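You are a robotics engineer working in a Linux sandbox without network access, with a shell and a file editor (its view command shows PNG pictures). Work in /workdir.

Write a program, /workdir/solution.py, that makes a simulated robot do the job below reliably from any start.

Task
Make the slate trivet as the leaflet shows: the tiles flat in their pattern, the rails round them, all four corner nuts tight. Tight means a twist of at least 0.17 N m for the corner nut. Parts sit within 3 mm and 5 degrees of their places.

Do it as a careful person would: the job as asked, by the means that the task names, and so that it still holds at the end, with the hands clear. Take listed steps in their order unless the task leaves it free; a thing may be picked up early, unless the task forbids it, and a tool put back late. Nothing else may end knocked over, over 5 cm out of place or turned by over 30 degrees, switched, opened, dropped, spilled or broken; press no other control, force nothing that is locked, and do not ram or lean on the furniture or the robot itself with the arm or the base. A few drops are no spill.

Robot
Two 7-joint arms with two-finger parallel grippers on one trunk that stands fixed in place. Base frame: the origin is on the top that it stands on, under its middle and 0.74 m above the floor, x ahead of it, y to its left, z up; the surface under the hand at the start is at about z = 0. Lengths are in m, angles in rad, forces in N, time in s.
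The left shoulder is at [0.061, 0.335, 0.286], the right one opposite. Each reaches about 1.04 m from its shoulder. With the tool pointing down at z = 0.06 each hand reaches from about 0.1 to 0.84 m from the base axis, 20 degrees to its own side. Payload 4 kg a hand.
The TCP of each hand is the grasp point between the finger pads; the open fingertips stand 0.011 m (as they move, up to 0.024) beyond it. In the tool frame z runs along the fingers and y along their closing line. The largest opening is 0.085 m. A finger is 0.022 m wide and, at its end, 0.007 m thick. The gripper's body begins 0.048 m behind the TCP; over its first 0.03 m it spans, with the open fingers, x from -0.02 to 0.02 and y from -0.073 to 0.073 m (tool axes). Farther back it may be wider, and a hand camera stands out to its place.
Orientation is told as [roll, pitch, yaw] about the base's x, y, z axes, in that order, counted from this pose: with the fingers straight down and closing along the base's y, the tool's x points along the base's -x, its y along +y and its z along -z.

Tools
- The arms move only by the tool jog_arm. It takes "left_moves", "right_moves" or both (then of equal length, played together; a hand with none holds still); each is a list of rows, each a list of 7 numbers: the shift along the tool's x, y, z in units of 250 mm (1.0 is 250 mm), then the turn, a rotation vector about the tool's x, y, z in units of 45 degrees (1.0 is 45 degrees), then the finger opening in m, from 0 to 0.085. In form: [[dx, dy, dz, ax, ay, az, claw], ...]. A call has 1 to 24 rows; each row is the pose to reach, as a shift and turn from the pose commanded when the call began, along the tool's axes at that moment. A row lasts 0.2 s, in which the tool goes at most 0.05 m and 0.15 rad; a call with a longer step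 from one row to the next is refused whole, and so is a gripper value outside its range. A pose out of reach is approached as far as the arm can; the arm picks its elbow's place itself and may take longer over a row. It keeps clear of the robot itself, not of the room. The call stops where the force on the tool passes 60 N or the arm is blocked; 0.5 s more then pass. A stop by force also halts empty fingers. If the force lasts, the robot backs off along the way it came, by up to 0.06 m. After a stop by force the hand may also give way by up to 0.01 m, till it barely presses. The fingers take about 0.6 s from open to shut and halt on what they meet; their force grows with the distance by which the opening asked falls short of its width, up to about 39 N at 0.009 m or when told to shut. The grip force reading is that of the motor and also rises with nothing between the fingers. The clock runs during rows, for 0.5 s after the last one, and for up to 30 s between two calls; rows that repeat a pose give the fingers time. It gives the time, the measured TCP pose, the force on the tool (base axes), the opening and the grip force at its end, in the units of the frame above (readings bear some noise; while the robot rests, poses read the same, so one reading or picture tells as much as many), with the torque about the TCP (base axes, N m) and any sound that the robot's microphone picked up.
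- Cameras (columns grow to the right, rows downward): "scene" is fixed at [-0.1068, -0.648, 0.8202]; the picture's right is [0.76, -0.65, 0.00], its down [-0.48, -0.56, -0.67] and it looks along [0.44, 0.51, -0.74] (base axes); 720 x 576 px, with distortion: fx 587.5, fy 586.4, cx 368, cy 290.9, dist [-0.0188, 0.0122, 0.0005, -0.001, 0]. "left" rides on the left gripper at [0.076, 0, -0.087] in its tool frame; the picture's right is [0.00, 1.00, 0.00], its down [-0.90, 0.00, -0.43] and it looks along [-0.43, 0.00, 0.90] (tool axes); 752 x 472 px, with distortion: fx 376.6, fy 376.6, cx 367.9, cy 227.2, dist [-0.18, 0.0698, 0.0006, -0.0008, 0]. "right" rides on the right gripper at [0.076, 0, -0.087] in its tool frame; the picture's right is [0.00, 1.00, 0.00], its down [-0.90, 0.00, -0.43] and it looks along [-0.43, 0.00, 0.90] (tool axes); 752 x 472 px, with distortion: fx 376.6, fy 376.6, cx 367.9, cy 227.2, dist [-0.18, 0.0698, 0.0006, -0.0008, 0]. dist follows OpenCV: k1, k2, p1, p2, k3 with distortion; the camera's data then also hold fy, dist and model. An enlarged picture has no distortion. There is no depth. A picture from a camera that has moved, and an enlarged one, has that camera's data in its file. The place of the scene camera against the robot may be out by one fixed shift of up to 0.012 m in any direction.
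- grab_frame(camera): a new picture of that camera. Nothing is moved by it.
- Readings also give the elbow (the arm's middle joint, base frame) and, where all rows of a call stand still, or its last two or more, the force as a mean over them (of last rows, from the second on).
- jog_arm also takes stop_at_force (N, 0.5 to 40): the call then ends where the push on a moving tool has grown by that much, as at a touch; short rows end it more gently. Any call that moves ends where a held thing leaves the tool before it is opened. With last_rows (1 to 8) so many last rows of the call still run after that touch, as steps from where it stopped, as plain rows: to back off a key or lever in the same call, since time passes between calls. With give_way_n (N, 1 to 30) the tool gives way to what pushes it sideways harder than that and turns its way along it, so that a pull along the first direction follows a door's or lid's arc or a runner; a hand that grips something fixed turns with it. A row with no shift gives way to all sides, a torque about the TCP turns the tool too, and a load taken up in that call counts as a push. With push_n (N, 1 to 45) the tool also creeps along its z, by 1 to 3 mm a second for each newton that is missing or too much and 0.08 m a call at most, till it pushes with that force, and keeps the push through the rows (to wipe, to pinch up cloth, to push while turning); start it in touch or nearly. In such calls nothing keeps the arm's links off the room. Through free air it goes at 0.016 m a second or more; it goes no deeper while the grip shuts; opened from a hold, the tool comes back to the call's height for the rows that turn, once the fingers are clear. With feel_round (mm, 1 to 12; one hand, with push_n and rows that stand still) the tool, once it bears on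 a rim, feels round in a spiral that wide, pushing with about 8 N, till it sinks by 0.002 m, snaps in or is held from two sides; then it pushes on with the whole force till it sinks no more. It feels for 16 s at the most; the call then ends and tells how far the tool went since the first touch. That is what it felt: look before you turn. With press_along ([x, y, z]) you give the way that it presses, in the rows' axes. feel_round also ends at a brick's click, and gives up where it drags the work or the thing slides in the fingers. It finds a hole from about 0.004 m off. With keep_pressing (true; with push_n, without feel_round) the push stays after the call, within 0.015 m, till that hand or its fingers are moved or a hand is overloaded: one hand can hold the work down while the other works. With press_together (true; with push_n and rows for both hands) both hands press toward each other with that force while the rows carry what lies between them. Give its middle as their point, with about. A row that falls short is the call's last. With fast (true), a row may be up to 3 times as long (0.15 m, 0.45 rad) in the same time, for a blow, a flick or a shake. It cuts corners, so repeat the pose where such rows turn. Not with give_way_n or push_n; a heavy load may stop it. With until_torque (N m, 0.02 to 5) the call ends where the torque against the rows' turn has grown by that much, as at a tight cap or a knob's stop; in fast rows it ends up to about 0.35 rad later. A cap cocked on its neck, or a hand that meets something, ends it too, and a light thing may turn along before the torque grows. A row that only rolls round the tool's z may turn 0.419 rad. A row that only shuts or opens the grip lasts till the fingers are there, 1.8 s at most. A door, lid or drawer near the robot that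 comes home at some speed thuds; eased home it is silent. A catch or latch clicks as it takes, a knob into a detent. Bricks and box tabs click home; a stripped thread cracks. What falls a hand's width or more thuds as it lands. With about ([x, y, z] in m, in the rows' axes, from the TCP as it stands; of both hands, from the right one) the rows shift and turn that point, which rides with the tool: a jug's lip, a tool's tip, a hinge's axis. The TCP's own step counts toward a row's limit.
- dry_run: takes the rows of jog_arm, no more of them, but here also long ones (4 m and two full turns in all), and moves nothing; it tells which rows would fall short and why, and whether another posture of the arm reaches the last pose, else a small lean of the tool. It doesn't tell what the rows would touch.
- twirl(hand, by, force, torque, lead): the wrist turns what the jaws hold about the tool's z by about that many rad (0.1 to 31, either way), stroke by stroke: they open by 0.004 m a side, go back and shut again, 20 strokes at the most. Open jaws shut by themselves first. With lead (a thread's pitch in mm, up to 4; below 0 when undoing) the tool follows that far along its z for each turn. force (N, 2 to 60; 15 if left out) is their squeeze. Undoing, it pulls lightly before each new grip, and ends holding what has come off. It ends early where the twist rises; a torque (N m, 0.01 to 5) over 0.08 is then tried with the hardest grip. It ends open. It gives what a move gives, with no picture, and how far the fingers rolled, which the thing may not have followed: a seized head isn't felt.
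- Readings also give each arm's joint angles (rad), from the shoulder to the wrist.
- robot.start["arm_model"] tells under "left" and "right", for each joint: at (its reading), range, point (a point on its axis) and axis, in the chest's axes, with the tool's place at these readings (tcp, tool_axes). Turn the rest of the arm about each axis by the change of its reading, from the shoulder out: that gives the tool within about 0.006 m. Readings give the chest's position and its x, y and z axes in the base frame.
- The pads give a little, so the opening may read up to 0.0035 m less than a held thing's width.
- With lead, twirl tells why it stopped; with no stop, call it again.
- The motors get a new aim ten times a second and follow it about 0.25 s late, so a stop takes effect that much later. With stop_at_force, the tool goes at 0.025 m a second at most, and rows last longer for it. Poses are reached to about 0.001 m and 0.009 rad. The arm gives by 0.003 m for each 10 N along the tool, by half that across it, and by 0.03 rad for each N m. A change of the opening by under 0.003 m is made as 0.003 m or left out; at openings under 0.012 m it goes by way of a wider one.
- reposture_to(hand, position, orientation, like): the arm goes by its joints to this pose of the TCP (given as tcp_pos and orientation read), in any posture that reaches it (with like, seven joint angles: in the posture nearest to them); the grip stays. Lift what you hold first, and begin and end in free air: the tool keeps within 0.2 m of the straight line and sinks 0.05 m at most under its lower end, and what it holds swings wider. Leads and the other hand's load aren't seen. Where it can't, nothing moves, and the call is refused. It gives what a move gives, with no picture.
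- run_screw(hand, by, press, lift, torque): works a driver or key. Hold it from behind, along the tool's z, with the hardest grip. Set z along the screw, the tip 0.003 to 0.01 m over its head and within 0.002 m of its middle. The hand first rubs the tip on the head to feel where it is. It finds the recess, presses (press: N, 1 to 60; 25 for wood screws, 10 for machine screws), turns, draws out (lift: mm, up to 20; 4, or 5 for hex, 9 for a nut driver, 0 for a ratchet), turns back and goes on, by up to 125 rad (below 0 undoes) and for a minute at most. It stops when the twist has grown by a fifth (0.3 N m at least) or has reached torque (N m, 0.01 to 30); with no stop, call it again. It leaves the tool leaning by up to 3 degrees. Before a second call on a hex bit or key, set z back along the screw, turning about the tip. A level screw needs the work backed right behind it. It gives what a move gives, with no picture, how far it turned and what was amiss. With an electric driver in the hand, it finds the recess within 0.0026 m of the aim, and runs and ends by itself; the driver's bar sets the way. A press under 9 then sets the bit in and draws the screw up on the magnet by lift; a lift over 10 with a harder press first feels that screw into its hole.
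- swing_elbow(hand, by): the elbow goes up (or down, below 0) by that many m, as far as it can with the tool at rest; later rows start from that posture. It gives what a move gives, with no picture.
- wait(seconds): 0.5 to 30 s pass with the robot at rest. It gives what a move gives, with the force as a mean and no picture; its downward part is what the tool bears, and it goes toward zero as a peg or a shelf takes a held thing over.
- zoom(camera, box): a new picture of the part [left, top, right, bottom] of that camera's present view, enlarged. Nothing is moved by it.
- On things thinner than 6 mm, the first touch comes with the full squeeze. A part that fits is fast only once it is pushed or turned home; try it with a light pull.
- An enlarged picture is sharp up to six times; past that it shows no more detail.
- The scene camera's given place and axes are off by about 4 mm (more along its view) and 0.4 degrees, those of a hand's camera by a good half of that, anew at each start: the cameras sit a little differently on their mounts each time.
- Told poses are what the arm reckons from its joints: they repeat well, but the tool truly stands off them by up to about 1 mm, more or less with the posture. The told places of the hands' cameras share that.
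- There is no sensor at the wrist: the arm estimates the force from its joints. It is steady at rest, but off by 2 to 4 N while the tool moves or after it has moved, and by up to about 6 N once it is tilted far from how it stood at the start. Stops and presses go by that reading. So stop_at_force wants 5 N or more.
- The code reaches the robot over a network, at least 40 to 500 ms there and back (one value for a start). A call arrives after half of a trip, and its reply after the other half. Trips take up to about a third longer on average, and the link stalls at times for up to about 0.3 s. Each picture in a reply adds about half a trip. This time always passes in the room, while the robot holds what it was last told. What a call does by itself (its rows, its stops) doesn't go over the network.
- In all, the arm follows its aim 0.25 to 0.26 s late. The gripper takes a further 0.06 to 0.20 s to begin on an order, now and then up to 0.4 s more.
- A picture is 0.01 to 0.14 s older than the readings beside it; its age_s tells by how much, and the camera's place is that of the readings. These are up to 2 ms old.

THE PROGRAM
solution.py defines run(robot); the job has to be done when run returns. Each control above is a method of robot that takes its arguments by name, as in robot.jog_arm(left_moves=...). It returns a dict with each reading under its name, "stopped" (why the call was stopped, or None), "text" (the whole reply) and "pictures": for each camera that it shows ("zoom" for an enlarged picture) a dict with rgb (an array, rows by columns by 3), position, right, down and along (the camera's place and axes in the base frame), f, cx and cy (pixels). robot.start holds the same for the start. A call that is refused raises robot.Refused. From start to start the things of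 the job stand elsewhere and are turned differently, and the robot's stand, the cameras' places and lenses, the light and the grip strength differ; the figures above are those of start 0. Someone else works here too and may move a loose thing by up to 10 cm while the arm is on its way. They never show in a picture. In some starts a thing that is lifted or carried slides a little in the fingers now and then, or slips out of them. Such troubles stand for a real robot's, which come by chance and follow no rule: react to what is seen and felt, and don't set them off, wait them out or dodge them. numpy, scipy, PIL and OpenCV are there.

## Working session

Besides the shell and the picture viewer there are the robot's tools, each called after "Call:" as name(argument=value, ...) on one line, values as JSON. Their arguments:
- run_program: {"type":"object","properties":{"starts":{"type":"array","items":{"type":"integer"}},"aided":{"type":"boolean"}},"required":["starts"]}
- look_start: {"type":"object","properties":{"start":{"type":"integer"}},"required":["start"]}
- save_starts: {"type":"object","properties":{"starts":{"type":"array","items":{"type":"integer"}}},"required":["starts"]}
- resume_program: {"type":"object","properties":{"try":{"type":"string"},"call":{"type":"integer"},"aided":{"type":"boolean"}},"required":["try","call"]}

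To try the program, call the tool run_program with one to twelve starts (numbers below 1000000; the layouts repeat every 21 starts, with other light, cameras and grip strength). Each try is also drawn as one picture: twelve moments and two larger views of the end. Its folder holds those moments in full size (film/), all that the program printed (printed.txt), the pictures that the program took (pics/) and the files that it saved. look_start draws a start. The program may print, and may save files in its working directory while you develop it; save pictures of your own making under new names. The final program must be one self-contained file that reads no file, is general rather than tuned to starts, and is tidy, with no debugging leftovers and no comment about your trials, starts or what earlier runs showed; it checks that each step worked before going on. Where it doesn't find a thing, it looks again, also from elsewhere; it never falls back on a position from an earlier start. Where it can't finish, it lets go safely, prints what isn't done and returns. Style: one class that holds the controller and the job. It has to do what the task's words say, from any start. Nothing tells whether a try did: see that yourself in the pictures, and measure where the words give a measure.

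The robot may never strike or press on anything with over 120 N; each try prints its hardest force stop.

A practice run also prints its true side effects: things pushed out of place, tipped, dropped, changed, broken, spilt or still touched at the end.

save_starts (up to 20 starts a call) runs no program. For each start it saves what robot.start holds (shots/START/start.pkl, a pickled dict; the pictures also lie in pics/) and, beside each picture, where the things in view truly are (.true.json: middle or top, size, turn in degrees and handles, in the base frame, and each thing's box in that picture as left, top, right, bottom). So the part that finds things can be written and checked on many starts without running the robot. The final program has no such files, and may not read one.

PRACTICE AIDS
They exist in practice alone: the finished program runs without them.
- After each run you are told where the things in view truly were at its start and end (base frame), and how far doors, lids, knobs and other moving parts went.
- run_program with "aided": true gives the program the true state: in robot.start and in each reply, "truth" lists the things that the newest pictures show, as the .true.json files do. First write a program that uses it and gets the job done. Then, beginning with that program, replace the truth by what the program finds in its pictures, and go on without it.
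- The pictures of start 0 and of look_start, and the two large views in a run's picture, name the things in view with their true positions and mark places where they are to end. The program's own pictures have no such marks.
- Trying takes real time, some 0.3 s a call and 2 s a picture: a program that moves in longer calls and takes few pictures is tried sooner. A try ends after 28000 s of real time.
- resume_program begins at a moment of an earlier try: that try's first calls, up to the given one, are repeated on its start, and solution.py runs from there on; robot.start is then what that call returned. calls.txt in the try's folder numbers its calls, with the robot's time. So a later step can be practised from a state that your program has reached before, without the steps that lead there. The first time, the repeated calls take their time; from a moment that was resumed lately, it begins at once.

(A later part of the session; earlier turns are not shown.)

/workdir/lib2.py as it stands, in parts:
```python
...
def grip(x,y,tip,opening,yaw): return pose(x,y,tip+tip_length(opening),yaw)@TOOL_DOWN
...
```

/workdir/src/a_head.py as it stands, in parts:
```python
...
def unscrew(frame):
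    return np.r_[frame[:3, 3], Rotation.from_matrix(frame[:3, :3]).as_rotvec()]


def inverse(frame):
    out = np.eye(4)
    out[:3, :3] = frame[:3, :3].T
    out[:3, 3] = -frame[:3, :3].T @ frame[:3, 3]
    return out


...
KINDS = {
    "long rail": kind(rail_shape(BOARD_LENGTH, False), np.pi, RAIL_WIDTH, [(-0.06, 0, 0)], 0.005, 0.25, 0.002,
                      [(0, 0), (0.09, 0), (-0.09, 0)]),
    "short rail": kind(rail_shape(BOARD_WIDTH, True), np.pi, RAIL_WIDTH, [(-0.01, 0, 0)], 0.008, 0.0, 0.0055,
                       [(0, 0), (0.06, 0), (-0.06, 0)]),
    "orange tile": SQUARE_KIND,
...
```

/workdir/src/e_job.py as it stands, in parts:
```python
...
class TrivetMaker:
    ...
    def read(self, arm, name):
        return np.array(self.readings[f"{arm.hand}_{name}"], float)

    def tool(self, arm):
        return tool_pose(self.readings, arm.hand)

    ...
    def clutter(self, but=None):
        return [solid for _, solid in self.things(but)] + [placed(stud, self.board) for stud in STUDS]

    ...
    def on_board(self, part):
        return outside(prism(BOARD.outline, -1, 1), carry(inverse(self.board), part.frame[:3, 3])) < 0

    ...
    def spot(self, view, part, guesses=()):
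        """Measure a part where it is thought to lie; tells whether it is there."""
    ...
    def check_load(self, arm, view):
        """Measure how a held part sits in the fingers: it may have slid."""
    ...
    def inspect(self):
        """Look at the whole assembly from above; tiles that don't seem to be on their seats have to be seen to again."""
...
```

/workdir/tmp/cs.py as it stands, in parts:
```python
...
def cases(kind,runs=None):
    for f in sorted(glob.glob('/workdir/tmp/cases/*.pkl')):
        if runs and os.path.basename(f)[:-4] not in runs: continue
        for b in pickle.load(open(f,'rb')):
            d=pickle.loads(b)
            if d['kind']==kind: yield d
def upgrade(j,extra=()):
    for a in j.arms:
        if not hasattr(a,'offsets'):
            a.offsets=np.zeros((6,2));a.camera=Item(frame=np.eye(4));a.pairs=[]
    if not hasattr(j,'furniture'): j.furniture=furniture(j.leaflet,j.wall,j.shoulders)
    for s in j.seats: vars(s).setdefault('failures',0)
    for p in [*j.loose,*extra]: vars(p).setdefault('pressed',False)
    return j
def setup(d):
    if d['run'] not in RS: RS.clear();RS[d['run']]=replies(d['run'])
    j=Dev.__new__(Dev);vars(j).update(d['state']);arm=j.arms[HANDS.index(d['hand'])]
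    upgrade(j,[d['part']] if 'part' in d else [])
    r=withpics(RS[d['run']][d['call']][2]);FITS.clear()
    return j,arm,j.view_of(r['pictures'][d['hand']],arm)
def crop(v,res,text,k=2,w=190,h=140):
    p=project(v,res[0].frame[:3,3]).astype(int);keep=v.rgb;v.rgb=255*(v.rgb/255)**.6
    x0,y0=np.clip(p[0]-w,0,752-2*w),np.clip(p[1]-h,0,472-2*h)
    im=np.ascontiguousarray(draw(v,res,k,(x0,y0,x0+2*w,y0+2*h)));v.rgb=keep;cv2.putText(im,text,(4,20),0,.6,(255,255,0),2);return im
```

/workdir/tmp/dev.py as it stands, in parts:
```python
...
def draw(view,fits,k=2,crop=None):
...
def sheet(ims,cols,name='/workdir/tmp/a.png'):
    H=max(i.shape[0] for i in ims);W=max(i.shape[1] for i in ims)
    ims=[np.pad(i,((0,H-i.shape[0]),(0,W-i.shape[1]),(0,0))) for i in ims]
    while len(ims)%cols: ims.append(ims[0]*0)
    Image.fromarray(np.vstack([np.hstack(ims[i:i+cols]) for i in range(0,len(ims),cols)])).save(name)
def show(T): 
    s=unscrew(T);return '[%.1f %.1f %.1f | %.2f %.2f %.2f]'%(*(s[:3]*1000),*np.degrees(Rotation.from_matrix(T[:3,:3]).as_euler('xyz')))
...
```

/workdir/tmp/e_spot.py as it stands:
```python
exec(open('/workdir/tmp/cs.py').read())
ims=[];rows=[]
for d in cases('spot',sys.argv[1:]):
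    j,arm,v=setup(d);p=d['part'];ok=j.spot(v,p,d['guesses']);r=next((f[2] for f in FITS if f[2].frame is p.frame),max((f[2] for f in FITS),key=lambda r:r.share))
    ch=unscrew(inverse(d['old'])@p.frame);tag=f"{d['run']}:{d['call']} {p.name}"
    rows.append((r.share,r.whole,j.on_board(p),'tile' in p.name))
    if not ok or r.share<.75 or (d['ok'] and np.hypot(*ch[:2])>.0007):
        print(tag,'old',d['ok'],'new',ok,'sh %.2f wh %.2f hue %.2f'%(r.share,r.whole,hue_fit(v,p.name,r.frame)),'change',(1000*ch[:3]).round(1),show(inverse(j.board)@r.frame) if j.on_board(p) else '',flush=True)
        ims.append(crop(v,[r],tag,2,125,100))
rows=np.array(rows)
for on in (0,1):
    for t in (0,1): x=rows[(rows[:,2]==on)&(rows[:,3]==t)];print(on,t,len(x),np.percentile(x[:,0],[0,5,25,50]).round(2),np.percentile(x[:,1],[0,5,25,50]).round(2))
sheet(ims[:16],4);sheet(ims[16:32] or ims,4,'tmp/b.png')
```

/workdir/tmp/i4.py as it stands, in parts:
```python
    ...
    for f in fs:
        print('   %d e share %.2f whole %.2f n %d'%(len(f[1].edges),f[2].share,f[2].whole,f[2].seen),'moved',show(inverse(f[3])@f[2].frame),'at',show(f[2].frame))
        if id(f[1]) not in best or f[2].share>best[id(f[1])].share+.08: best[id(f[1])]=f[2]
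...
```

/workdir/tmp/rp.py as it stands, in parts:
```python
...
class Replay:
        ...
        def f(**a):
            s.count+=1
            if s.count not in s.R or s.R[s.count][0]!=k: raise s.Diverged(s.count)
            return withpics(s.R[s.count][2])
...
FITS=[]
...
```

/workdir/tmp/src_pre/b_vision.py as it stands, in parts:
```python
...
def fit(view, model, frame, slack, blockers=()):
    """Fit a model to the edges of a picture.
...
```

```bash
cd /workdir && sed -i "s/    if not hasattr(j,'furniture')/    j.shoulders=np.array([a.shoulder for a in j.arms])\n    if not hasattr(j,'furniture')/" tmp/cs.py && time python tmp/e_spot.py
```

```text
21_0:177 beige tile old True new True sh 0.70 wh 1.00 hue 1.00 change [-0.  -0.  -0.1] [90.0 -30.0 0.0 | 0.00 -0.00 90.06]
21_0:182 beige tile old True new True sh 0.74 wh 0.97 hue 1.00 change [ 0.1 -0.  -0.1] [47.7 -46.9 0.0 | -0.00 -0.00 89.94]
21_0:243 beige tile old True new True sh 1.00 wh 0.73 hue 1.00 change [-1.8 -0.   0. ] [-46.0 46.8 0.1 | -0.00 0.00 -89.90]
21_0:249 beige tile old True new True sh 0.64 wh 1.00 hue 1.00 change [-2.2 -0.3 -0.8] [-47.1 47.4 -0.8 | 0.03 -0.18 -89.88]
21_0:255 beige tile old True new True sh 0.69 wh 1.00 hue 1.00 change [-2.5 -0.   0. ] [-46.7 47.9 -0.0 | -0.00 -0.00 -90.02]
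21_0:275 black tile old True new True sh 0.64 wh 0.82 hue 1.00 change [0.  0.1 0.1] [-90.3 -33.4 0.0 | 0.00 0.00 -179.84]
21_0:298 black tile old True new True sh 0.68 wh 0.82 hue 1.00 change [0.1 0.2 0. ] [89.4 33.9 0.0 | -0.00 -0.00 0.35]
21_0:360 beige tile old True new True sh 1.00 wh 0.68 hue 1.00 change [-2.  2. -0.] [-46.7 47.7 -0.0 | -0.00 0.00 -89.88]
21_0:376 black tile old True new True sh 0.89 wh 0.82 hue 1.00 change [-0.4  2.5  0.1] [89.0 36.3 0.0 | 0.00 -0.00 0.12]
21_0:383 black tile old True new True sh 0.89 wh 0.82 hue 1.00 change [-0.5  2.4  0. ] [89.0 36.3 -0.1 | -0.05 -0.01 0.15]
21_0:389 black tile old True new True sh 0.64 wh 0.82 hue 1.00 change [-0.   2.4  0. ] [89.4 36.3 -0.1 | -0.00 -0.00 -0.35]
21_0:396 black tile old True new True sh 0.64 wh 0.82 hue 1.00 change [ 0.1  2.4 -0.2] [89.7 36.2 -0.3 | 0.05 -0.01 -0.20]
21_0:402 black tile old True new True sh 0.71 wh 0.82 hue 1.00 change [0.5 2.4 0. ] [90.2 36.3 -0.2 | -0.03 0.03 -0.01]
21_0:409 black tile old True new True sh 0.82 wh 0.82 hue 1.00 change [-0.4  2.5  0.2] [89.2 36.4 -0.0 | -0.04 -0.03 0.44]
21_0:416 black tile old True new True sh 0.68 wh 0.82 hue 1.00 change [-0.1  2.4  0.2] [89.6 36.3 -0.1 | 0.06 0.02 -0.24]
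21_0:423 black tile old True new True sh 0.71 wh 0.82 hue 1.00 change [0.  2.4 0. ] [89.8 36.2 -0.3 | -0.00 -0.00 -0.18]
21_0:425 black tile old True new True sh 0.75 wh 0.82 hue 1.00 change [0.  2.3 0. ] [89.7 36.2 -0.4 | -0.00 -0.00 -0.28]
21_0:455 black tile old True new True sh 1.00 wh 0.82 hue 1.00 change [ 0.   0.8 -0.1] [107.0 36.2 0.0 | -0.00 0.00 -0.47]
21_0:460 black tile old True new True sh 0.77 wh 1.00 hue 1.00 change [0.2 2.5 0.1] [90.9 36.3 -0.0 | -0.00 0.00 -0.05]
21_0:466 black tile old True new True sh 0.85 wh 1.00 hue 1.00 change [0.2 2.5 0.1] [90.9 36.3 -0.1 | -0.00 -0.00 -0.01]
21_0:472 black tile old True new True sh 1.00 wh 0.88 hue 1.00 change [0.2 2.4 0.1] [90.8 36.2 -0.2 | 0.00 -0.00 -0.07]
21_0:483 black tile old True new True sh 0.96 wh 0.76 hue 1.00 change [0.1 3.  0.2] [90.4 36.8 -0.0 | 0.00 0.00 0.04]
21_11:53 long rail old True new True sh 0.92 wh 0.85 hue 1.00 change [-1.6 -0.   0.4] 
21_11:177 beige tile old True new True sh 0.96 wh 0.68 hue 1.00 change [-2.4  2.4  0. ] [-45.5 48.5 0.1 | 0.00 0.00 -89.99]
21_11:183 beige tile old True new True sh 1.00 wh 0.68 hue 1.00 change [-2.2  2.2  0.1] [-45.6 48.2 0.0 | -0.00 -0.00 -89.99]
21_11:254 beige tile old False new False sh 0.00 wh 1.00 hue 0.00 change [0. 0. 0.] 
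21_11:278 beige tile old True new True sh 0.96 wh 0.68 hue 1.00 change [ 0.7 -0.7  0.1] [-46.5 -47.3 0.2 | -0.00 -0.00 0.49]
21_11:291 black tile old True new True sh 0.93 wh 0.82 hue 1.00 change [0.  0.7 0.2] [107.2 32.9 -0.0 | -0.00 -0.00 -0.29]
21_11:296 black tile old False new True sh 0.64 wh 0.82 hue 1.00 change [-2.  -2.4  0. ] [88.5 33.6 0.0 | -0.00 -0.00 0.28]
21_13:96 orange tile old True new True sh 0.75 wh 1.00 hue 1.00 change [ 0.  -1.1 -0. ] [1.6 31.7 0.0 | -0.00 0.00 44.60]
21_13:227 beige tile old True new True sh 0.72 wh 1.00 hue 1.00 change [ 0.  -0.  -0.1] [87.8 -30.5 0.0 | 0.00 0.00 89.84]
21_15:233 beige tile old True new True sh 0.72 wh 1.00 hue 1.00 change [-0. -0. -0.] [-88.1 -29.8 0.0 | 0.00 0.00 0.24]
21_15:267 beige tile old True new True sh 0.68 wh 0.95 hue 1.00 change [ 0. -0. -0.] [-46.4 46.6 0.2 | -0.00 -0.00 -89.98]
21_15:289 black tile old True new True sh 0.61 wh 0.82 hue 1.00 change [-1.3 -0.1 -0.1] [89.2 35.8 0.0 | -0.00 0.00 -0.01]
21_15:303 black tile old True new True sh 0.62 wh 1.00 hue 1.00 change [-0.  0. -0.] [-109.2 -32.7 0.0 | -0.00 0.00 179.64]
21_15:308 black tile old True new True sh 1.00 wh 0.82 hue 1.00 change [-0.9  0.   0. ] [-89.6 -34.1 0.0 | -0.00 0.00 -179.66]
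21_15:334 grey tile old True new True sh 0.71 wh 0.82 hue 1.00 change [-0.  0. -0.] [89.4 -34.7 0.0 | -0.00 -0.00 0.03]
21_15:369 grey tile old True new True sh 0.71 wh 1.00 hue 1.00 change [-0.1 -0.1  0.1] [-90.9 35.3 0.0 | 0.00 -0.00 179.94]
21_15:392 black tile old True new True sh 0.74 wh 0.68 hue 1.00 change [-0.6  2.5 -0. ] [89.3 36.2 -0.0 | 0.00 0.00 -0.16]
21_15:413 short rail old True new True sh 0.93 wh 0.83 hue 1.00 change [ 1.2 -0.1 -0.2] [-125.2 -0.9 0.0 | -0.00 0.00 -90.11]
21_18:51 long rail old True new True sh 0.95 wh 0.82 hue 0.62 change [-1.4 -0.   0.2] 
21_18:156 green tile old True new True sh 0.75 wh 1.00 hue 1.00 change [ 0.9  0.  -0.3] [-35.4 0.3 0.2 | -0.00 0.00 -135.28]
21_18:215 beige tile old True new True sh 1.00 wh 0.73 hue 1.00 change [ 1.8 -1.7 -0.3] [46.4 46.9 0.2 | -0.00 0.00 179.77]
21_18:221 beige tile old True new True sh 0.96 wh 0.68 hue 1.00 change [ 2.2 -2.1 -0.2] [45.1 48.0 0.2 | 0.08 0.01 179.90]
21_18:240 beige tile old True new True sh 0.96 wh 0.68 hue 1.00 change [-2.4  2.4  0.1] [-45.4 48.4 -0.2 | -0.00 -0.00 -90.11]
21_18:247 beige tile old True new True sh 0.96 wh 0.68 hue 1.00 change [-2.4  2.4  0.1] [-45.2 48.2 -0.2 | -0.00 -0.00 -90.00]
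21_18:289 black tile old True new True sh 0.64 wh 0.82 hue 1.00 change [-0.6  0.2  0.2] [89.9 35.0 -0.0 | 0.00 0.00 0.27]
21_18:296 black tile old True new True sh 0.71 wh 0.82 hue 1.00 change [ 0.  -0.1 -0.1] [89.8 35.8 -0.3 | -0.02 -0.06 0.06]
21_18:317 grey tile old True new True sh 0.85 wh 1.00 hue 0.99 change [-0.  -0.8  0.2] 
21_18:396 short rail old True new True sh 0.92 wh 0.86 hue 0.62 change [ 1.1  0.  -0.1] [-125.3 -0.7 0.0 | -0.00 0.00 -89.73]
21_2:52 long rail old True new True sh 0.94 wh 0.89 hue 1.00 change [ 1.1 -0.   0.4] [2.0 83.7 -0.0 | -0.00 -0.00 -0.14]
21_2:192 beige tile old True new True sh 0.72 wh 1.00 hue 1.00 change [-0.  -0.  -0.1] [89.5 -29.7 0.0 | -0.00 0.00 90.03]
21_2:221 beige tile old True new True sh 0.68 wh 1.00 hue 1.00 change [0.8 0.4 0.1] 
21_2:232 beige tile old True new True sh 0.72 wh 1.00 hue 1.00 change [ 0.  -0.   0.1] [88.4 30.6 -0.0 | -0.00 -0.00 -179.72]
21_2:239 beige tile old True new True sh 0.92 wh 0.68 hue 1.00 change [ 1.1 -0.9 -0.3] [45.0 47.6 0.1 | 0.00 0.00 -179.56]
21_2:243 beige tile old True new True sh 0.73 wh 1.00 hue 1.00 change [-0.4  0.3  0.2] 
21_2:281 black tile old True new True sh 0.63 wh 0.79 hue 1.00 change [-0.   0.1  0.1] [-89.9 -34.3 0.0 | 0.00 0.00 179.90]
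21_2:287 black tile old True new True sh 0.67 wh 0.79 hue 1.00 change [ 0.1 -0.1 -0.3] [-90.1 -34.9 -0.4 | 0.02 -0.07 179.84]
21_2:362 grey tile old True new True sh 0.71 wh 0.82 hue 1.00 change [-1.8 -0.1  0.1] [-88.7 35.4 0.0 | -0.00 0.00 179.95]
21_20:92 orange tile old True new True sh 0.81 wh 1.00 hue 1.00 change [-0.7  0.  -0.1] [-0.0 -34.7 0.2 | -0.03 0.03 -134.83]
21_20:104 orange tile old True new True sh 0.78 wh 1.00 hue 1.00 change [ 0.8  0.  -0.2] [-8.7 29.4 -0.0 | -0.00 -0.00 44.56]
21_20:176 beige tile old True new True sh 0.96 wh 0.73 hue 1.00 change [-0.6  0.6  0. ] [-45.8 47.4 0.1 | -0.00 0.00 -90.22]
21_20:219 beige tile old False new False sh 0.23 wh 1.00 hue 0.35 change [0. 0. 0.] 
21_20:266 beige tile old True new True sh 0.72 wh 1.00 hue 1.00 change [-0.  0. -0.] [-89.7 -29.9 0.0 | -0.00 -0.00 -0.18]
21_20:388 black tile old True new True sh 0.71 wh 1.00 hue 1.00 change [-0.1  1.5 -0.2] [90.9 35.7 -0.0 | -0.00 -0.00 -0.39]
21_20:393 black tile old True new True sh 0.72 wh 1.00 hue 1.00 change [-0.2 -0.1 -0.1] [90.8 36.0 0.1 | -0.00 0.07 -0.16]
21_20:410 short rail old True new True sh 0.83 wh 0.85 hue 1.00 change [ 0.8 -0.  -0. ] [124.0 0.8 -0.0 | -0.00 -0.00 90.51]
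21_20:414 orange tile old True new True sh 0.69 wh 1.00 hue 1.00 change [-0.   0.2 -0.1] [-0.3 -35.2 0.0 | 0.00 -0.00 -135.16]
21_20:426 short rail old True new True sh 0.87 wh 0.85 hue 0.70 change [-1.2 -0.  -0.1] [-126.6 -0.2 0.0 | 0.00 -0.00 -89.83]
21_4:78 orange tile old True new True sh 0.69 wh 1.00 hue 1.00 change [-1. -0. -0.] [-1.3 33.1 0.0 | 0.00 -0.00 44.79]
21_4:84 orange tile old True new True sh 0.91 wh 1.00 hue 1.00 change [ 0.9 -0.  -0.1] [-0.1 35.3 -0.1 | -0.03 -0.03 44.80]
21_4:205 beige tile old True new True sh 0.88 wh 0.70 hue 1.00 change [-1.1  1.1  0.1] [-45.8 47.4 0.0 | 0.00 -0.00 -90.13]
21_4:255 black tile old True new True sh 0.71 wh 0.82 hue 1.00 change [-0.2 -0.1 -0.3] [-90.1 -36.0 -0.4 | -0.02 -0.13 -179.92]
21_4:287 black tile old False new True sh 0.65 wh 0.76 hue 1.00 change [-1.7  0.5  0. ] [88.8 36.5 0.0 | -0.00 0.00 -0.25]
21_5:84 orange tile old True new True sh 0.66 wh 1.00 hue 1.00 change [ 0.8  0.  -0.1] [1.0 32.7 0.0 | -0.00 -0.00 44.55]
21_5:91 orange tile old True new True sh 0.69 wh 1.00 hue 1.00 change [ 0.8  0.  -0.2] [1.9 35.0 0.1 | -0.00 0.00 44.66]
21_5:96 orange tile old True new True sh 0.73 wh 0.94 hue 1.00 change [0.8 0.  0.1] [1.3 35.5 0.4 | 0.04 0.09 44.68]
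21_5:122 orange tile old True new True sh 0.72 wh 1.00 hue 1.00 change [-1.2 -0.  -0. ] [-4.2 -32.2 0.0 | 0.00 0.00 -135.15]
21_5:128 orange tile old True new True sh 0.91 wh 1.00 hue 1.00 change [-0.8 -0.   0. ] [-0.4 -34.1 0.1 | 0.00 0.00 -134.98]
21_5:187 beige tile old True new True sh 0.96 wh 0.68 hue 1.00 change [-2.7  2.6  0.1] [46.0 -48.2 0.1 | 0.00 -0.00 90.11]
21_5:193 beige tile old True new True sh 0.96 wh 0.68 hue 1.00 change [-3.   3.   0.1] [44.5 -48.8 0.1 | 0.00 -0.00 90.05]
21_5:212 beige tile old True new True sh 0.94 wh 0.43 hue 1.00 change [ 1.6 -1.3 -1. ] [-46.4 -47.1 -1.2 | 0.02 -0.29 0.08]
21_5:218 beige tile old True new True sh 0.80 wh 0.68 hue 1.00 change [ 2.3 -2.2 -0.6] [-45.5 -48.1 -0.8 | 0.08 -0.04 0.11]
21_5:231 beige tile old True new True sh 0.72 wh 1.00 hue 1.00 change [-0.  -0.  -0.1] [89.6 28.7 0.0 | -0.00 0.00 -179.83]
21_5:290 black tile old True new True sh 0.57 wh 0.82 hue 1.00 change [-0.  0.  0.] [-89.0 -35.5 0.0 | 0.00 -0.00 -179.90]
21_5:296 black tile old True new True sh 0.86 wh 0.82 hue 1.00 change [ 1.7  2.9 -1.4] [-90.6 -36.3 -0.0 | -0.00 -0.00 179.98]
21_5:303 black tile old True new True sh 0.69 wh 0.76 hue 1.00 change [ 1.9  0.1 -0.1] [-91.5 -37.0 1.5 | 0.04 -0.04 179.94]
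21_5:331 black tile old True new True sh 0.63 wh 0.79 hue 1.00 change [ 0.2 -0.2 -0.6] [90.6 34.7 -0.7 | -0.10 0.06 0.06]
21_5:428 short rail old False new False sh 0.59 wh 0.59 hue 0.88 change [0. 0. 0.] 
21_5:553 short rail old True new True sh 0.71 wh 0.87 hue 1.00 change [0.4 0.1 0.4] 
21_5:834 beige tile old True new True sh 1.00 wh 0.70 hue 1.00 change [-2.3  2.3  0. ] [45.3 -47.0 -0.0 | 0.00 0.00 89.92]
21_5:848 black tile old True new True sh 1.00 wh 0.50 hue 1.00 change [-0.1  2.7 -0.2] [-90.8 -36.1 -0.0 | 0.00 0.00 179.90]
21_5:866 black tile old True new True sh 1.00 wh 0.47 hue 1.00 change [-0.6  1.8 -0. ] [89.5 35.8 -0.0 | -0.00 -0.00 -0.04]
21_5:875 black tile old True new True sh 1.00 wh 0.44 hue 1.00 change [-0.5  1.   0.1] [89.7 35.8 0.1 | -0.21 -0.21 -0.13]
21_7:223 beige tile old True new True sh 0.93 wh 0.73 hue 1.00 change [ 1.2 -1.2  0. ] [45.4 47.6 -0.0 | -0.00 -0.00 179.58]
21_7:253 beige tile old True new True sh 0.66 wh 1.00 hue 1.00 change [0.9 0.  0. ] 
21_7:318 beige tile old True new True sh 0.96 wh 0.70 hue 1.00 change [ 0.8 -0.8 -0. ] [-46.2 -48.0 0.1 | -0.00 -0.00 -0.03]
21_7:335 black tile old True new True sh 0.67 wh 0.79 hue 1.00 change [-0.1  0.1  0.1] [-89.5 -34.4 -0.0 | 0.00 -0.00 179.39]
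21_7:353 black tile old True new True sh 1.00 wh 0.82 hue 1.00 change [-0.   1.5 -0. ] [110.6 35.7 0.0 | -0.00 -0.00 0.14]
21_8:73 orange tile old True new True sh 0.56 wh 1.00 hue 1.00 change [-0.6  0.  -0. ] [0.6 -32.3 0.0 | 0.00 -0.00 -134.93]
21_8:80 orange tile old True new True sh 0.69 wh 1.00 hue 1.00 change [0.  0.4 0.1] [-0.3 -35.6 0.0 | 0.00 -0.00 -134.27]
21_8:119 green tile old True new True sh 0.75 wh 1.00 hue 1.00 change [ 0. -1. -0.] [-35.0 -0.3 0.2 | -0.01 0.02 -135.03]
21_8:249 beige tile old True new True sh 0.72 wh 1.00 hue 1.00 change [ 0.3 -0.5  0.4] [-47.5 -46.7 0.1 | -0.06 0.11 0.04]
21_8:267 black tile old True new True sh 0.57 wh 0.82 hue 1.00 change [-0.  0.  0.] [-90.2 -34.0 0.0 | -0.00 -0.00 -179.99]
21_8:307 black tile old True new True sh 0.68 wh 0.82 hue 0.98 change [ 0.1  0.  -0.1] [88.9 35.7 0.0 | 0.00 -0.00 0.50]
21_8:347 grey tile old True new True sh 0.68 wh 0.82 hue 0.54 change [-0.   0.  -0.1] [88.0 -35.6 0.0 | -0.00 0.00 -0.23]
21_8:355 grey tile old True new True sh 0.61 wh 1.00 hue 0.93 change [-0.3  0.3  0.3] 
21_8:370 grey tile old True new True sh 0.64 wh 0.82 hue 0.94 change [ 0.1 -0.1  0.1] [-89.7 33.8 -0.0 | 0.00 0.00 -179.72]
21_8:376 grey tile old True new True sh 0.64 wh 0.82 hue 0.98 change [ 0.  -0.1  0.2] [-90.4 34.4 -0.1 | -0.00 0.00 -179.85]
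21_8:391 black tile old False new True sh 0.71 wh 1.00 hue 1.00 change [ 0.5  0.7 -0. ] [89.2 35.8 -0.0 | 0.00 0.00 -0.23]
21_8:402 black tile old True new True sh 0.72 wh 1.00 hue 0.95 change [ 0.2 -0.  -0. ] [-91.0 -36.3 0.0 | 0.00 0.00 179.82]
21_9:118 green tile old True new True sh 0.53 wh 1.00 hue 1.00 change [ 0.9 -0.3 -0.7] [-35.5 0.2 0.2 | -0.00 0.00 -135.05]
21_9:129 green tile old False new False sh 0.00 wh 1.00 hue 0.00 change [0. 0. 0.] 
21_9:233 beige tile old True new True sh 0.96 wh 0.68 hue 1.00 change [-1.6  1.6  0. ] [-45.7 48.1 0.2 | -0.00 -0.00 -90.02]
21_9:261 black tile old True new True sh 0.61 wh 0.82 hue 1.00 change [0.5 0.1 0.2] [-90.8 -35.7 0.3 | -0.02 0.03 -179.85]
21_9:280 black tile old True new True sh 0.68 wh 0.82 hue 1.00 change [-2.6  0.1  0.1] [87.9 34.6 0.0 | -0.00 0.00 0.68]
21_9:286 black tile old True new True sh 0.64 wh 0.82 hue 1.00 change [ 0.  -0.2 -0.1] [87.8 34.7 -0.4 | 0.04 -0.03 0.58]
21_9:293 black tile old True new True sh 0.71 wh 0.82 hue 1.00 change [-0.1 -0.1 -0.1] [91.4 35.0 -0.3 | 0.04 -0.03 0.06]
21_9:298 black tile old True new True sh 0.75 wh 0.82 hue 1.00 change [-3.7 -0.2 -0.2] [86.8 34.9 -0.0 | 0.00 0.00 0.70]
21_9:342 black tile old True new True sh 0.68 wh 1.00 hue 1.00 change [-0.  -0.7 -0. ] [88.3 35.2 0.0 | 0.00 0.00 0.20]
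21_9:347 black tile old True new True sh 0.61 wh 0.82 hue 1.00 change [1.4 0.2 0.1] [88.0 35.5 0.3 | 0.00 0.07 0.19]
21_9:353 black tile old True new True sh 0.68 wh 0.82 hue 1.00 change [-0.1  2.2 -0.2] [91.0 35.4 0.1 | 0.00 0.07 -0.36]
0 0 70 [0.59 0.85 0.97 1.  ] [0.59 0.82 1.   1.  ]
0 1 195 [0.   0.81 0.95 1.  ] [0.38 0.44 1.   1.  ]
1 0 52 [0.78 0.83 0.91 0.96] [0.71 0.78 0.86 0.88]
1 1 368 [0.53 0.65 0.81 0.96] [0.43 0.68 0.82 0.82]
real	1m47.532s
user	1m49.540s
sys	0m1.436s
```

```bash
cd /workdir && ls runs/021_start18 | head -20; cat > tmp/e2.py <<'E'
exec(open('/workdir/tmp/cs.py').read())
want=set(sys.argv[1:]);ims=[]
for d in cases('spot',[w.split(':')[0] for w in want]):
    if f"{d['run']}:{d['call']}" not in want: continue
    j,arm,v=setup(d);p=d['part'];ok=j.spot(v,p,d['guesses']);r=next((f[2] for f in FITS if f[2].frame is p.frame),max((f[2] for f in FITS),key=lambda r:r.share))
    old=fit(v,KINDS[p.name].shape,d['old'],(1e-5,)*6,j.clutter(p))
    tag=f"{d['run']}:{d['call']}"
    print(tag,show(inverse(j.board)@r.frame),show(inverse(j.board)@old.frame),r.support,old.support)
    ims+=[crop(v,[r],tag+' new',3,110,90),crop(v,[old],tag+' old',3,110,90)]
sheet(ims,2)
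E
python tmp/e2.py 21_18:221 21_5:193 21_11:177
```

```text
calls.txt
film
film.png
pics
printed.txt
replies.pkl
solution.py
state
21_11:177 [-45.5 48.5 0.1 | 0.00 0.00 -89.99] [-47.8 46.1 0.0 | 0.00 -0.00 -89.96] 0.6594272406751361 0.45012782257572825
21_18:221 [45.1 48.0 0.2 | 0.08 0.01 179.90] [47.3 45.9 0.4 | 0.00 -0.00 179.93] 0.6002205787931902 0.46976742935797766
21_5:193 [44.5 -48.8 0.1 | 0.00 -0.00 90.05] [47.5 -45.8 0.0 | 0.00 -0.00 90.02] 0.677013663225825 0.45315379158911245
```

View /workdir/tmp/a.png

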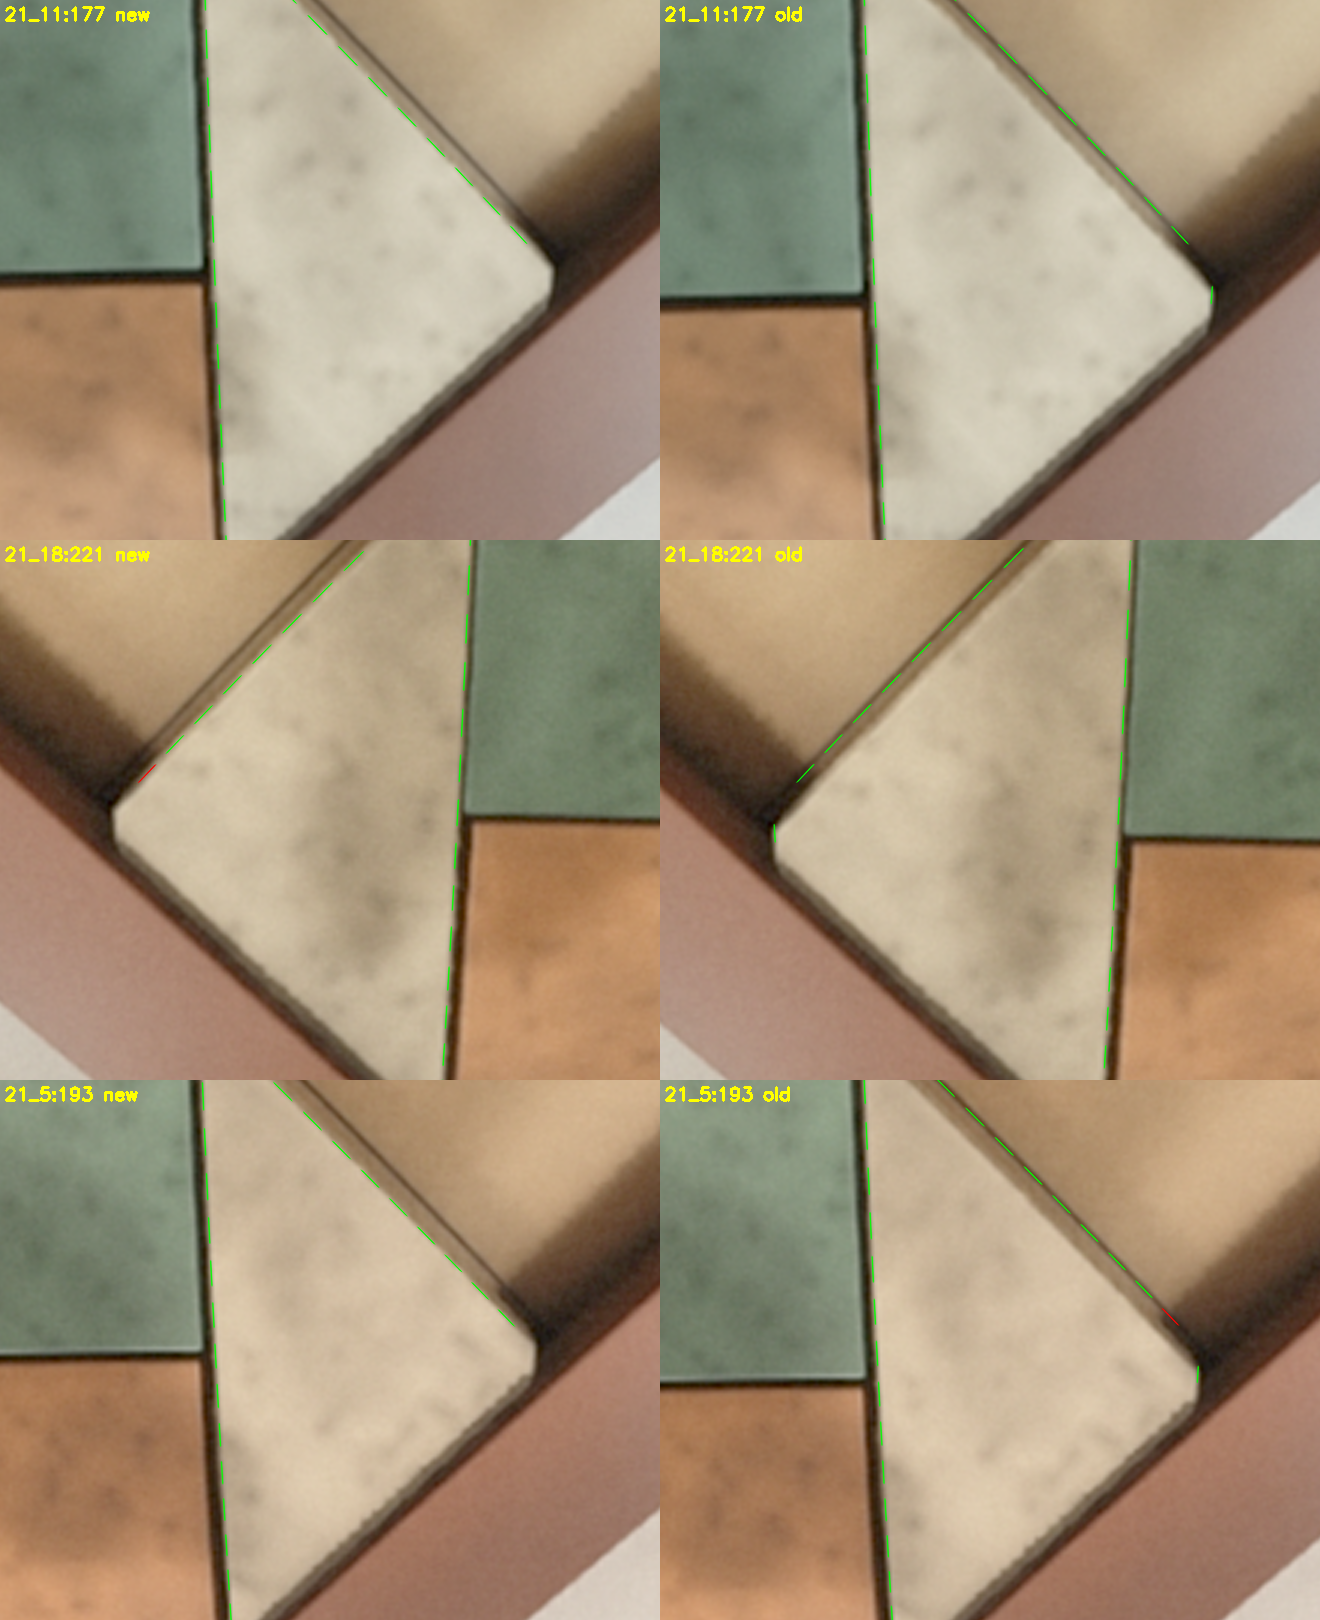

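```bash
cd /workdir && cat > tmp/e_load.py <<'E'
exec(open('/workdir/tmp/cs.py').read())
ims=[];n=0
for d in cases('load',sys.argv[1:]):
    j,arm,v=setup(d);g0=arm.load.grip.copy();n+=1
    try: j.check_load(arm,v);ok=True
    except RuntimeError: ok=False
    T=j.tool(arm);new=inverse(arm.load.grip);old=inverse(d['old']) if 'old' in d else None
    ch=unscrew(inverse(old)@new) if old is not None else np.ones(6);mv=unscrew(g0@new)
    tag=f"{d['run']}:{d['call']} {arm.load.name}"
    if not ok or np.linalg.norm(ch[:3])>.0007 or np.linalg.norm(mv[:3])>.0025:
        r=fit(v,KINDS[arm.load.name].shape,T@new,(1e-5,)*6)
        print(tag,ok,'vs old',(1000*ch[:3]).round(1),np.degrees(ch[3:]).round(1),'vs grip',(1000*mv[:3]).round(1),np.degrees(mv[3:]).round(1),'share %.2f'%r.share,flush=True)
        im=draw(v,[r],1);cv2.putText(im,tag,(4,20),0,.6,(255,255,0),2);ims.append(im[100:,100:650])
print(n);sheet(ims[:12],3);sheet(ims[12:24] or ims,3,'tmp/b.png')
E
cat > tmp/e_insp.py <<'E'
exec(open('/workdir/tmp/cs.py').read())
for d in cases('inspect',sys.argv[1:]):
    j,arm,v=setup(d);j.look=lambda a:v;j.overlook=lambda h:arm;j.say=lambda t:print('   ',t)
    before={id(s):s.laid for s in j.seats}
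    for s in j.seats: s.rounds=0
    t=time.time();j.inspect();print(d['run'],d['call'],'%.1fs'%(time.time()-t),' '.join('%s %.1f'%(s.name[:2],1000*np.hypot(*(s.laid-s.frame)[:2,3])) for s in j.seats if s.laid is not None and 'tile' in s.name))
    for p in j.loose:
        if j.on_board(p): print('      loose',p.name,show(inverse(j.board)@p.frame))
E
(python tmp/e_insp.py > tmp/o1.txt 2>&1 &) ; time python tmp/e_load.py; cat tmp/o1.txt
```

```text
21_0:45 long rail True vs old [ 0.9 -0.   0. ] [-0.  0. -0.] vs grip [ 0.3  0.5 -0.6] [ 0.  -0.  -0.4] share 0.98
21_0:59 long rail True vs old [-0.9 -0.1  0.7] [-0.   0.4  0.1] vs grip [ 0.4 -0.8 -1. ] [ 0.  -0.1 -0.2] share 0.94
21_0:123 green tile True vs old [-0.   0.1  0. ] [0.  0.1 0.1] vs grip [-2.2  1.7  0.1] [0.  0.7 0.1] share 1.00
21_0:515 short rail True vs old [-28.6  -0.    0.9] [-0.   0.8  0. ] vs grip [-28.7  -0.8   0.5] [-0.   0.7  0.1] share 0.91
21_0:531 nut True vs old [-0.1  0.   0. ] [ 0. -0.  0.] vs grip [-2.4 -1.1 -0.9] [-0.1  0.   0. ] share 0.96
21_11:45 long rail True vs old [-24.9   0.   -0. ] [-0.  0. -0.] vs grip [-24.1  -0.8   0.8] [-0.   0.1  0.3] share 0.94
21_13:74 long rail True vs old [ 0.5  0.2 -2.2] [ 0.1 -1.3 -0.1] vs grip [-0.7  1.  -2.7] [ 0.1 -1.5  0.1] share 0.96
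21_15:50 long rail True vs old [-0.5  0.4 -4.3] [-0.   2.5  0.2] vs grip [-0.4  0.6 -4.3] [ 0.   2.8 -0.1] share 0.94
21_15:63 long rail True vs old [ 0.3  0.2 -2. ] [ 0.  -1.2 -0.1] vs grip [ 0.2 -0.9 -1.7] [ 0.  -1.5 -0.2] share 0.98
21_15:146 green tile True vs old [ 0. -0. -0.] [ 0.  0. -0.] vs grip [-0.8 -0.2 -4. ] [-0.   0.2 -0.1] share 1.00
21_15:298 black tile True vs old [-0.  0.  0.] [ 0. -0. -0.] vs grip [-0.6 -0.4 -2.6] [ 0.2  0.  -0. ] share 1.00
21_15:408 short rail True vs old [ 0.3 -0.  -0.1] [-0.   0.1 -0. ] vs grip [-0.3 -0.2 -3.5] [-0.   2.9  0.2] share 0.94
21_15:531 nut True vs old [0.1 0.3 0.2] [ 0.5 -0.1  0. ] vs grip [0.4 1.9 4.5] [ 2.2 -0.7  0. ] share 1.00
21_18:40 long rail True vs old [-15.6  -0.    0.1] [ 0.  -0.1 -0. ] vs grip [-16.5   0.8   0.7] [ 0.  -0.1 -0.2] share 0.93
21_20:326 grey tile True vs old [ 0.  0. -0.] [ 0.  -0.  -0.1] vs grip [ 0.4 -2.6 -0.5] [ 0.  -0.  -0.1] share 1.00
21_20:333 grey tile True vs old [-0.4  1.2 -1.9] [ 2.9  0.  -0.3] vs grip [-0.2  1.5  0.5] [ 3.2  0.  -0.3] share 1.00
21_20:573 nut True vs old [ 0.1 -0.1  0. ] [ 0.  0. -0.] vs grip [ 2.6 -0.1  0.5] [-0.  0. -0.] share 1.00
21_4:43 long rail True vs old [25.7  0.   0.1] [0.  0.4 0.1] vs grip [25.6  0.8  0.4] [0.  0.5 0.1] share 0.91
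21_5:44 long rail True vs old [25.7  0.  -0.1] [0.  0.1 0. ] vs grip [26.2  0.1  0.1] [ 0.  -0.  -0.1] share 0.89
21_5:58 long rail True vs old [-25.9   0.1  -1.6] [-0.  -2.3 -0.2] vs grip [-26.4  -0.9  -1.5] [-0.  -2.3 -0.2] share 0.90
21_7:52 long rail True vs old [-7.2 -0.1  0.9] [ 0.  -0.6 -0.1] vs grip [-9.4 -1.4  0.5] [-0.1 -0.3  0.1] share 0.97
21_7:61 long rail True vs old [-7.  -0.1  0.9] [ 0.  -0.5 -0.1] vs grip [-7.5  0.7 -0. ] [ 0.1 -0.3 -0.1] share 1.00
21_7:71 long rail True vs old [ 0. -0. -0.] [ 0. -0. -0.] vs grip [-7.4 -0.5  0.8] [ 0.  -0.1 -0.2] share 0.95
21_7:230 beige tile True vs old [ 0. -0. -0.] [-0. -0. -0.] vs grip [ 6.3 -6.9 -7.9] [-0.1 -0.1 -0.2] share 0.97
21_7:286 beige tile True vs old [ 1.  -0.4  1.3] [ 0.1  0.1 -0. ] vs grip [ 2.4  0.4 -0.5] [-0.1 -0.1 -0. ] share 1.00
21_7:325 black tile True vs old [ 0. -0. -0.] [ 0. -0.  0.] vs grip [-1.4  2.4 -0.6] [0.1 0.  0.1] share 1.00
21_8:38 long rail True vs old [-16.5  -0.   -0.3] [-0.   0.1 -0.1] vs grip [-16.5  -0.3  -0.1] [-0.   0.3 -0.4] share 0.90
21_8:51 long rail True vs old [ 0.   0.1 -0.7] [ 0.1 -0.4 -0. ] vs grip [-0.4  0.4 -1.3] [ 0.1 -0.5 -0.1] share 0.98
21_9:34 long rail True vs old [16.3  0.   0.3] [-0.   0.3 -0. ] vs grip [16.9 -0.7  0.3] [-0.   0.3 -0.3] share 0.86
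21_9:177 beige tile True vs old [-0.   0.1 -0.1] [0.2 0.2 0.1] vs grip [-1.   0.2 -6. ] [-0.2 -0.1 -0.1] share 1.00
204
    the black tile needs a closer look
21_0 358 0.9s or 0.7 or 0.8 gr 0.7 gr 0.4 be 0.7 be 0.8 be 0.3 be 1.4 bl 0.7 gr 0.9 gr 1.2
      loose black tile [91.3 36.7 0.0 | 0.00 0.00 0.54]
21_0 481 0.9s or 0.7 or 0.7 gr 0.7 gr 0.1 be 1.0 be 0.8 be 0.4 be 1.3 bl 0.9 bl 1.5 gr 0.8 gr 1.3
21_0 492 1.3s or 0.7 or 0.7 gr 0.6 gr 0.1 be 0.9 be 0.9 be 0.5 be 1.3 bl 1.1 bl 1.5 gr 1.1 gr 1.4
21_0 507 1.0s or 0.7 or 0.6 gr 0.6 gr 0.1 be 1.1 be 0.7 be 0.4 be 1.6 bl 1.1 bl 1.7 gr 0.9 gr 1.3
21_0 718 0.9s or 1.0 or 0.6 gr 1.0 gr 0.4 be 1.5 be 0.7 be 0.6 be 1.1 bl 0.5 bl 1.7 gr 0.5 gr 1.6
21_15 371 0.7s or 0.3 or 0.9 gr 0.8 gr 0.3 be 0.3 be 1.4 be 1.1 be 0.3 bl 0.4 bl 1.2 gr 1.0 gr 0.5
21_15 390 0.8s or 0.3 or 0.8 gr 0.7 gr 0.3 be 0.3 be 1.5 be 1.2 be 0.4 bl 1.3 bl 1.3 gr 1.1 gr 0.4
21_15 401 1.0s or 0.3 or 0.8 gr 0.7 gr 0.2 be 0.2 be 1.5 be 1.2 be 0.5 bl 0.5 bl 1.2 gr 1.1 gr 0.4
21_18 347 0.9s or 1.1 or 1.0 gr 0.2 gr 0.7 be 2.0 be 0.6 be 0.5 be 1.5 bl 0.6 bl 0.2 gr 0.7 gr 1.1
21_18 365 1.5s or 1.1 or 1.0 gr 0.3 gr 0.7 be 2.2 be 0.8 be 0.5 be 1.4 bl 0.5 bl 0.2 gr 0.7 gr 1.1
    the beige tile needs a closer look
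21_18 379 0.8s or 1.2 or 1.1 gr 0.4 gr 0.7 be 0.8 be 0.5 be 1.3 bl 0.7 bl 0.3 gr 0.8 gr 1.2
      loose beige tile [44.7 47.7 -0.0 | 0.00 0.00 -179.70]
    the beige tile needs a closer look
21_18 599 0.8s or 1.2 or 1.1 gr 0.4 gr 0.7 be 0.7 be 0.6 be 1.4 bl 0.8 bl 0.2 gr 0.9 gr 1.2
      loose beige tile [44.7 47.9 0.0 | -0.00 -0.00 -179.76]
21_2 364 1.0s or 0.8 or 0.1 gr 0.3 gr 0.6 be 0.6 be 1.0 be 0.5 be 1.0 bl 0.6 bl 0.5 gr 0.3 gr 1.4
    the black tile needs a closer look
21_20 386 1.2s or 0.5 or 0.4 gr 0.5 gr 0.6 be 1.0 be 0.4 be 0.7 be 0.7 bl 0.7 gr 0.4 gr 0.6
      loose black tile [91.4 36.3 0.0 | 0.00 -0.00 -0.33]
21_20 395 0.7s or 0.4 or 0.4 gr 0.7 gr 0.7 be 1.1 be 0.6 be 0.7 be 0.7 bl 0.8 bl 0.8 gr 0.2 gr 0.8
21_20 412 0.8s or 0.3 or 0.3 gr 0.8 gr 0.8 be 1.1 be 0.5 be 1.1 be 0.7 bl 0.5 bl 1.1 gr 0.1 gr 0.9
21_20 612 1.0s or 0.9 or 0.3 gr 0.8 gr 1.0 be 1.2 be 0.5 be 1.4 be 0.7 bl 0.4 bl 1.8 gr 0.1 gr 1.6
    the beige tile needs a closer look
21_5 388 0.9s or 1.5 or 1.1 gr 0.2 gr 1.1 be 0.4 be 1.6 be 1.9 bl 1.1 bl 0.9 gr 0.3 gr 1.2
      loose beige tile [-44.9 -48.1 0.0 | 0.00 -0.00 0.10]
21_5 404 0.9s or 0.8 or 1.6 gr 0.5 gr 1.2 be 0.2 be 1.5 be 1.7 be 0.5 bl 1.1 bl 0.4 gr 0.4 gr 0.7
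21_5 419 0.7s or 0.7 or 1.5 gr 0.6 gr 1.2 be 0.2 be 1.5 be 1.5 be 0.4 bl 1.1 bl 0.5 gr 0.5 gr 0.6
21_5 536 0.8s or 0.8 or 1.8 gr 0.7 gr 1.2 be 0.3 be 1.5 be 1.4 be 0.4 bl 1.1 bl 0.5 gr 0.5 gr 0.5
21_5 555 0.8s or 0.8 or 1.6 gr 0.8 gr 1.2 be 0.3 be 1.5 be 1.3 be 0.5 bl 1.1 bl 0.5 gr 0.5 gr 0.7
21_5 569 1.0s or 0.9 or 1.5 gr 0.9 gr 1.3 be 0.4 be 1.4 be 1.2 be 0.7 bl 1.1 bl 0.9 gr 0.8 gr 0.6
    the black tile needs a closer look
21_5 823 0.8s or 1.9 or 1.5 gr 0.8 gr 1.2 be 0.2 be 1.6 be 0.8 be 0.7 bl 0.9 gr 0.5 gr 0.5
      loose black tile [89.4 33.8 -0.0 | -0.00 -0.00 -0.21]
21_5 864 1.0s or 0.8 or 1.4 gr 0.6 gr 0.6 be 0.4 be 0.5 be 1.5 be 0.4 bl 1.1 bl 0.7 gr 0.5 gr 0.4
21_5 877 1.1s or 0.8 or 1.5 gr 0.7 gr 0.6 be 0.4 be 0.4 be 1.5 be 0.4 bl 1.1 bl 0.7 gr 0.7 gr 0.3
21_8 378 0.9s or 0.7 or 0.6 gr 1.1 gr 0.3 be 1.3 be 1.9 be 1.0 be 0.5 bl 1.1 bl 0.9 gr 0.5 gr 0.7
21_8 389 0.7s or 0.6 or 0.5 gr 1.1 gr 0.2 be 1.3 be 0.2 be 0.6 be 0.4 bl 1.7 bl 0.9 gr 0.3 gr 0.8
    the black tile needs a closer look
21_9 340 0.8s or 0.5 or 0.3 gr 0.8 gr 0.0 be 1.3 be 1.2 be 0.4 be 0.7 bl 2.2 gr 1.5 gr 0.2
      loose black tile [-91.4 -36.2 -0.0 | 0.00 -0.00 -179.64]
real	0m31.722s
user	0m29.910s
sys	0m0.343s
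```

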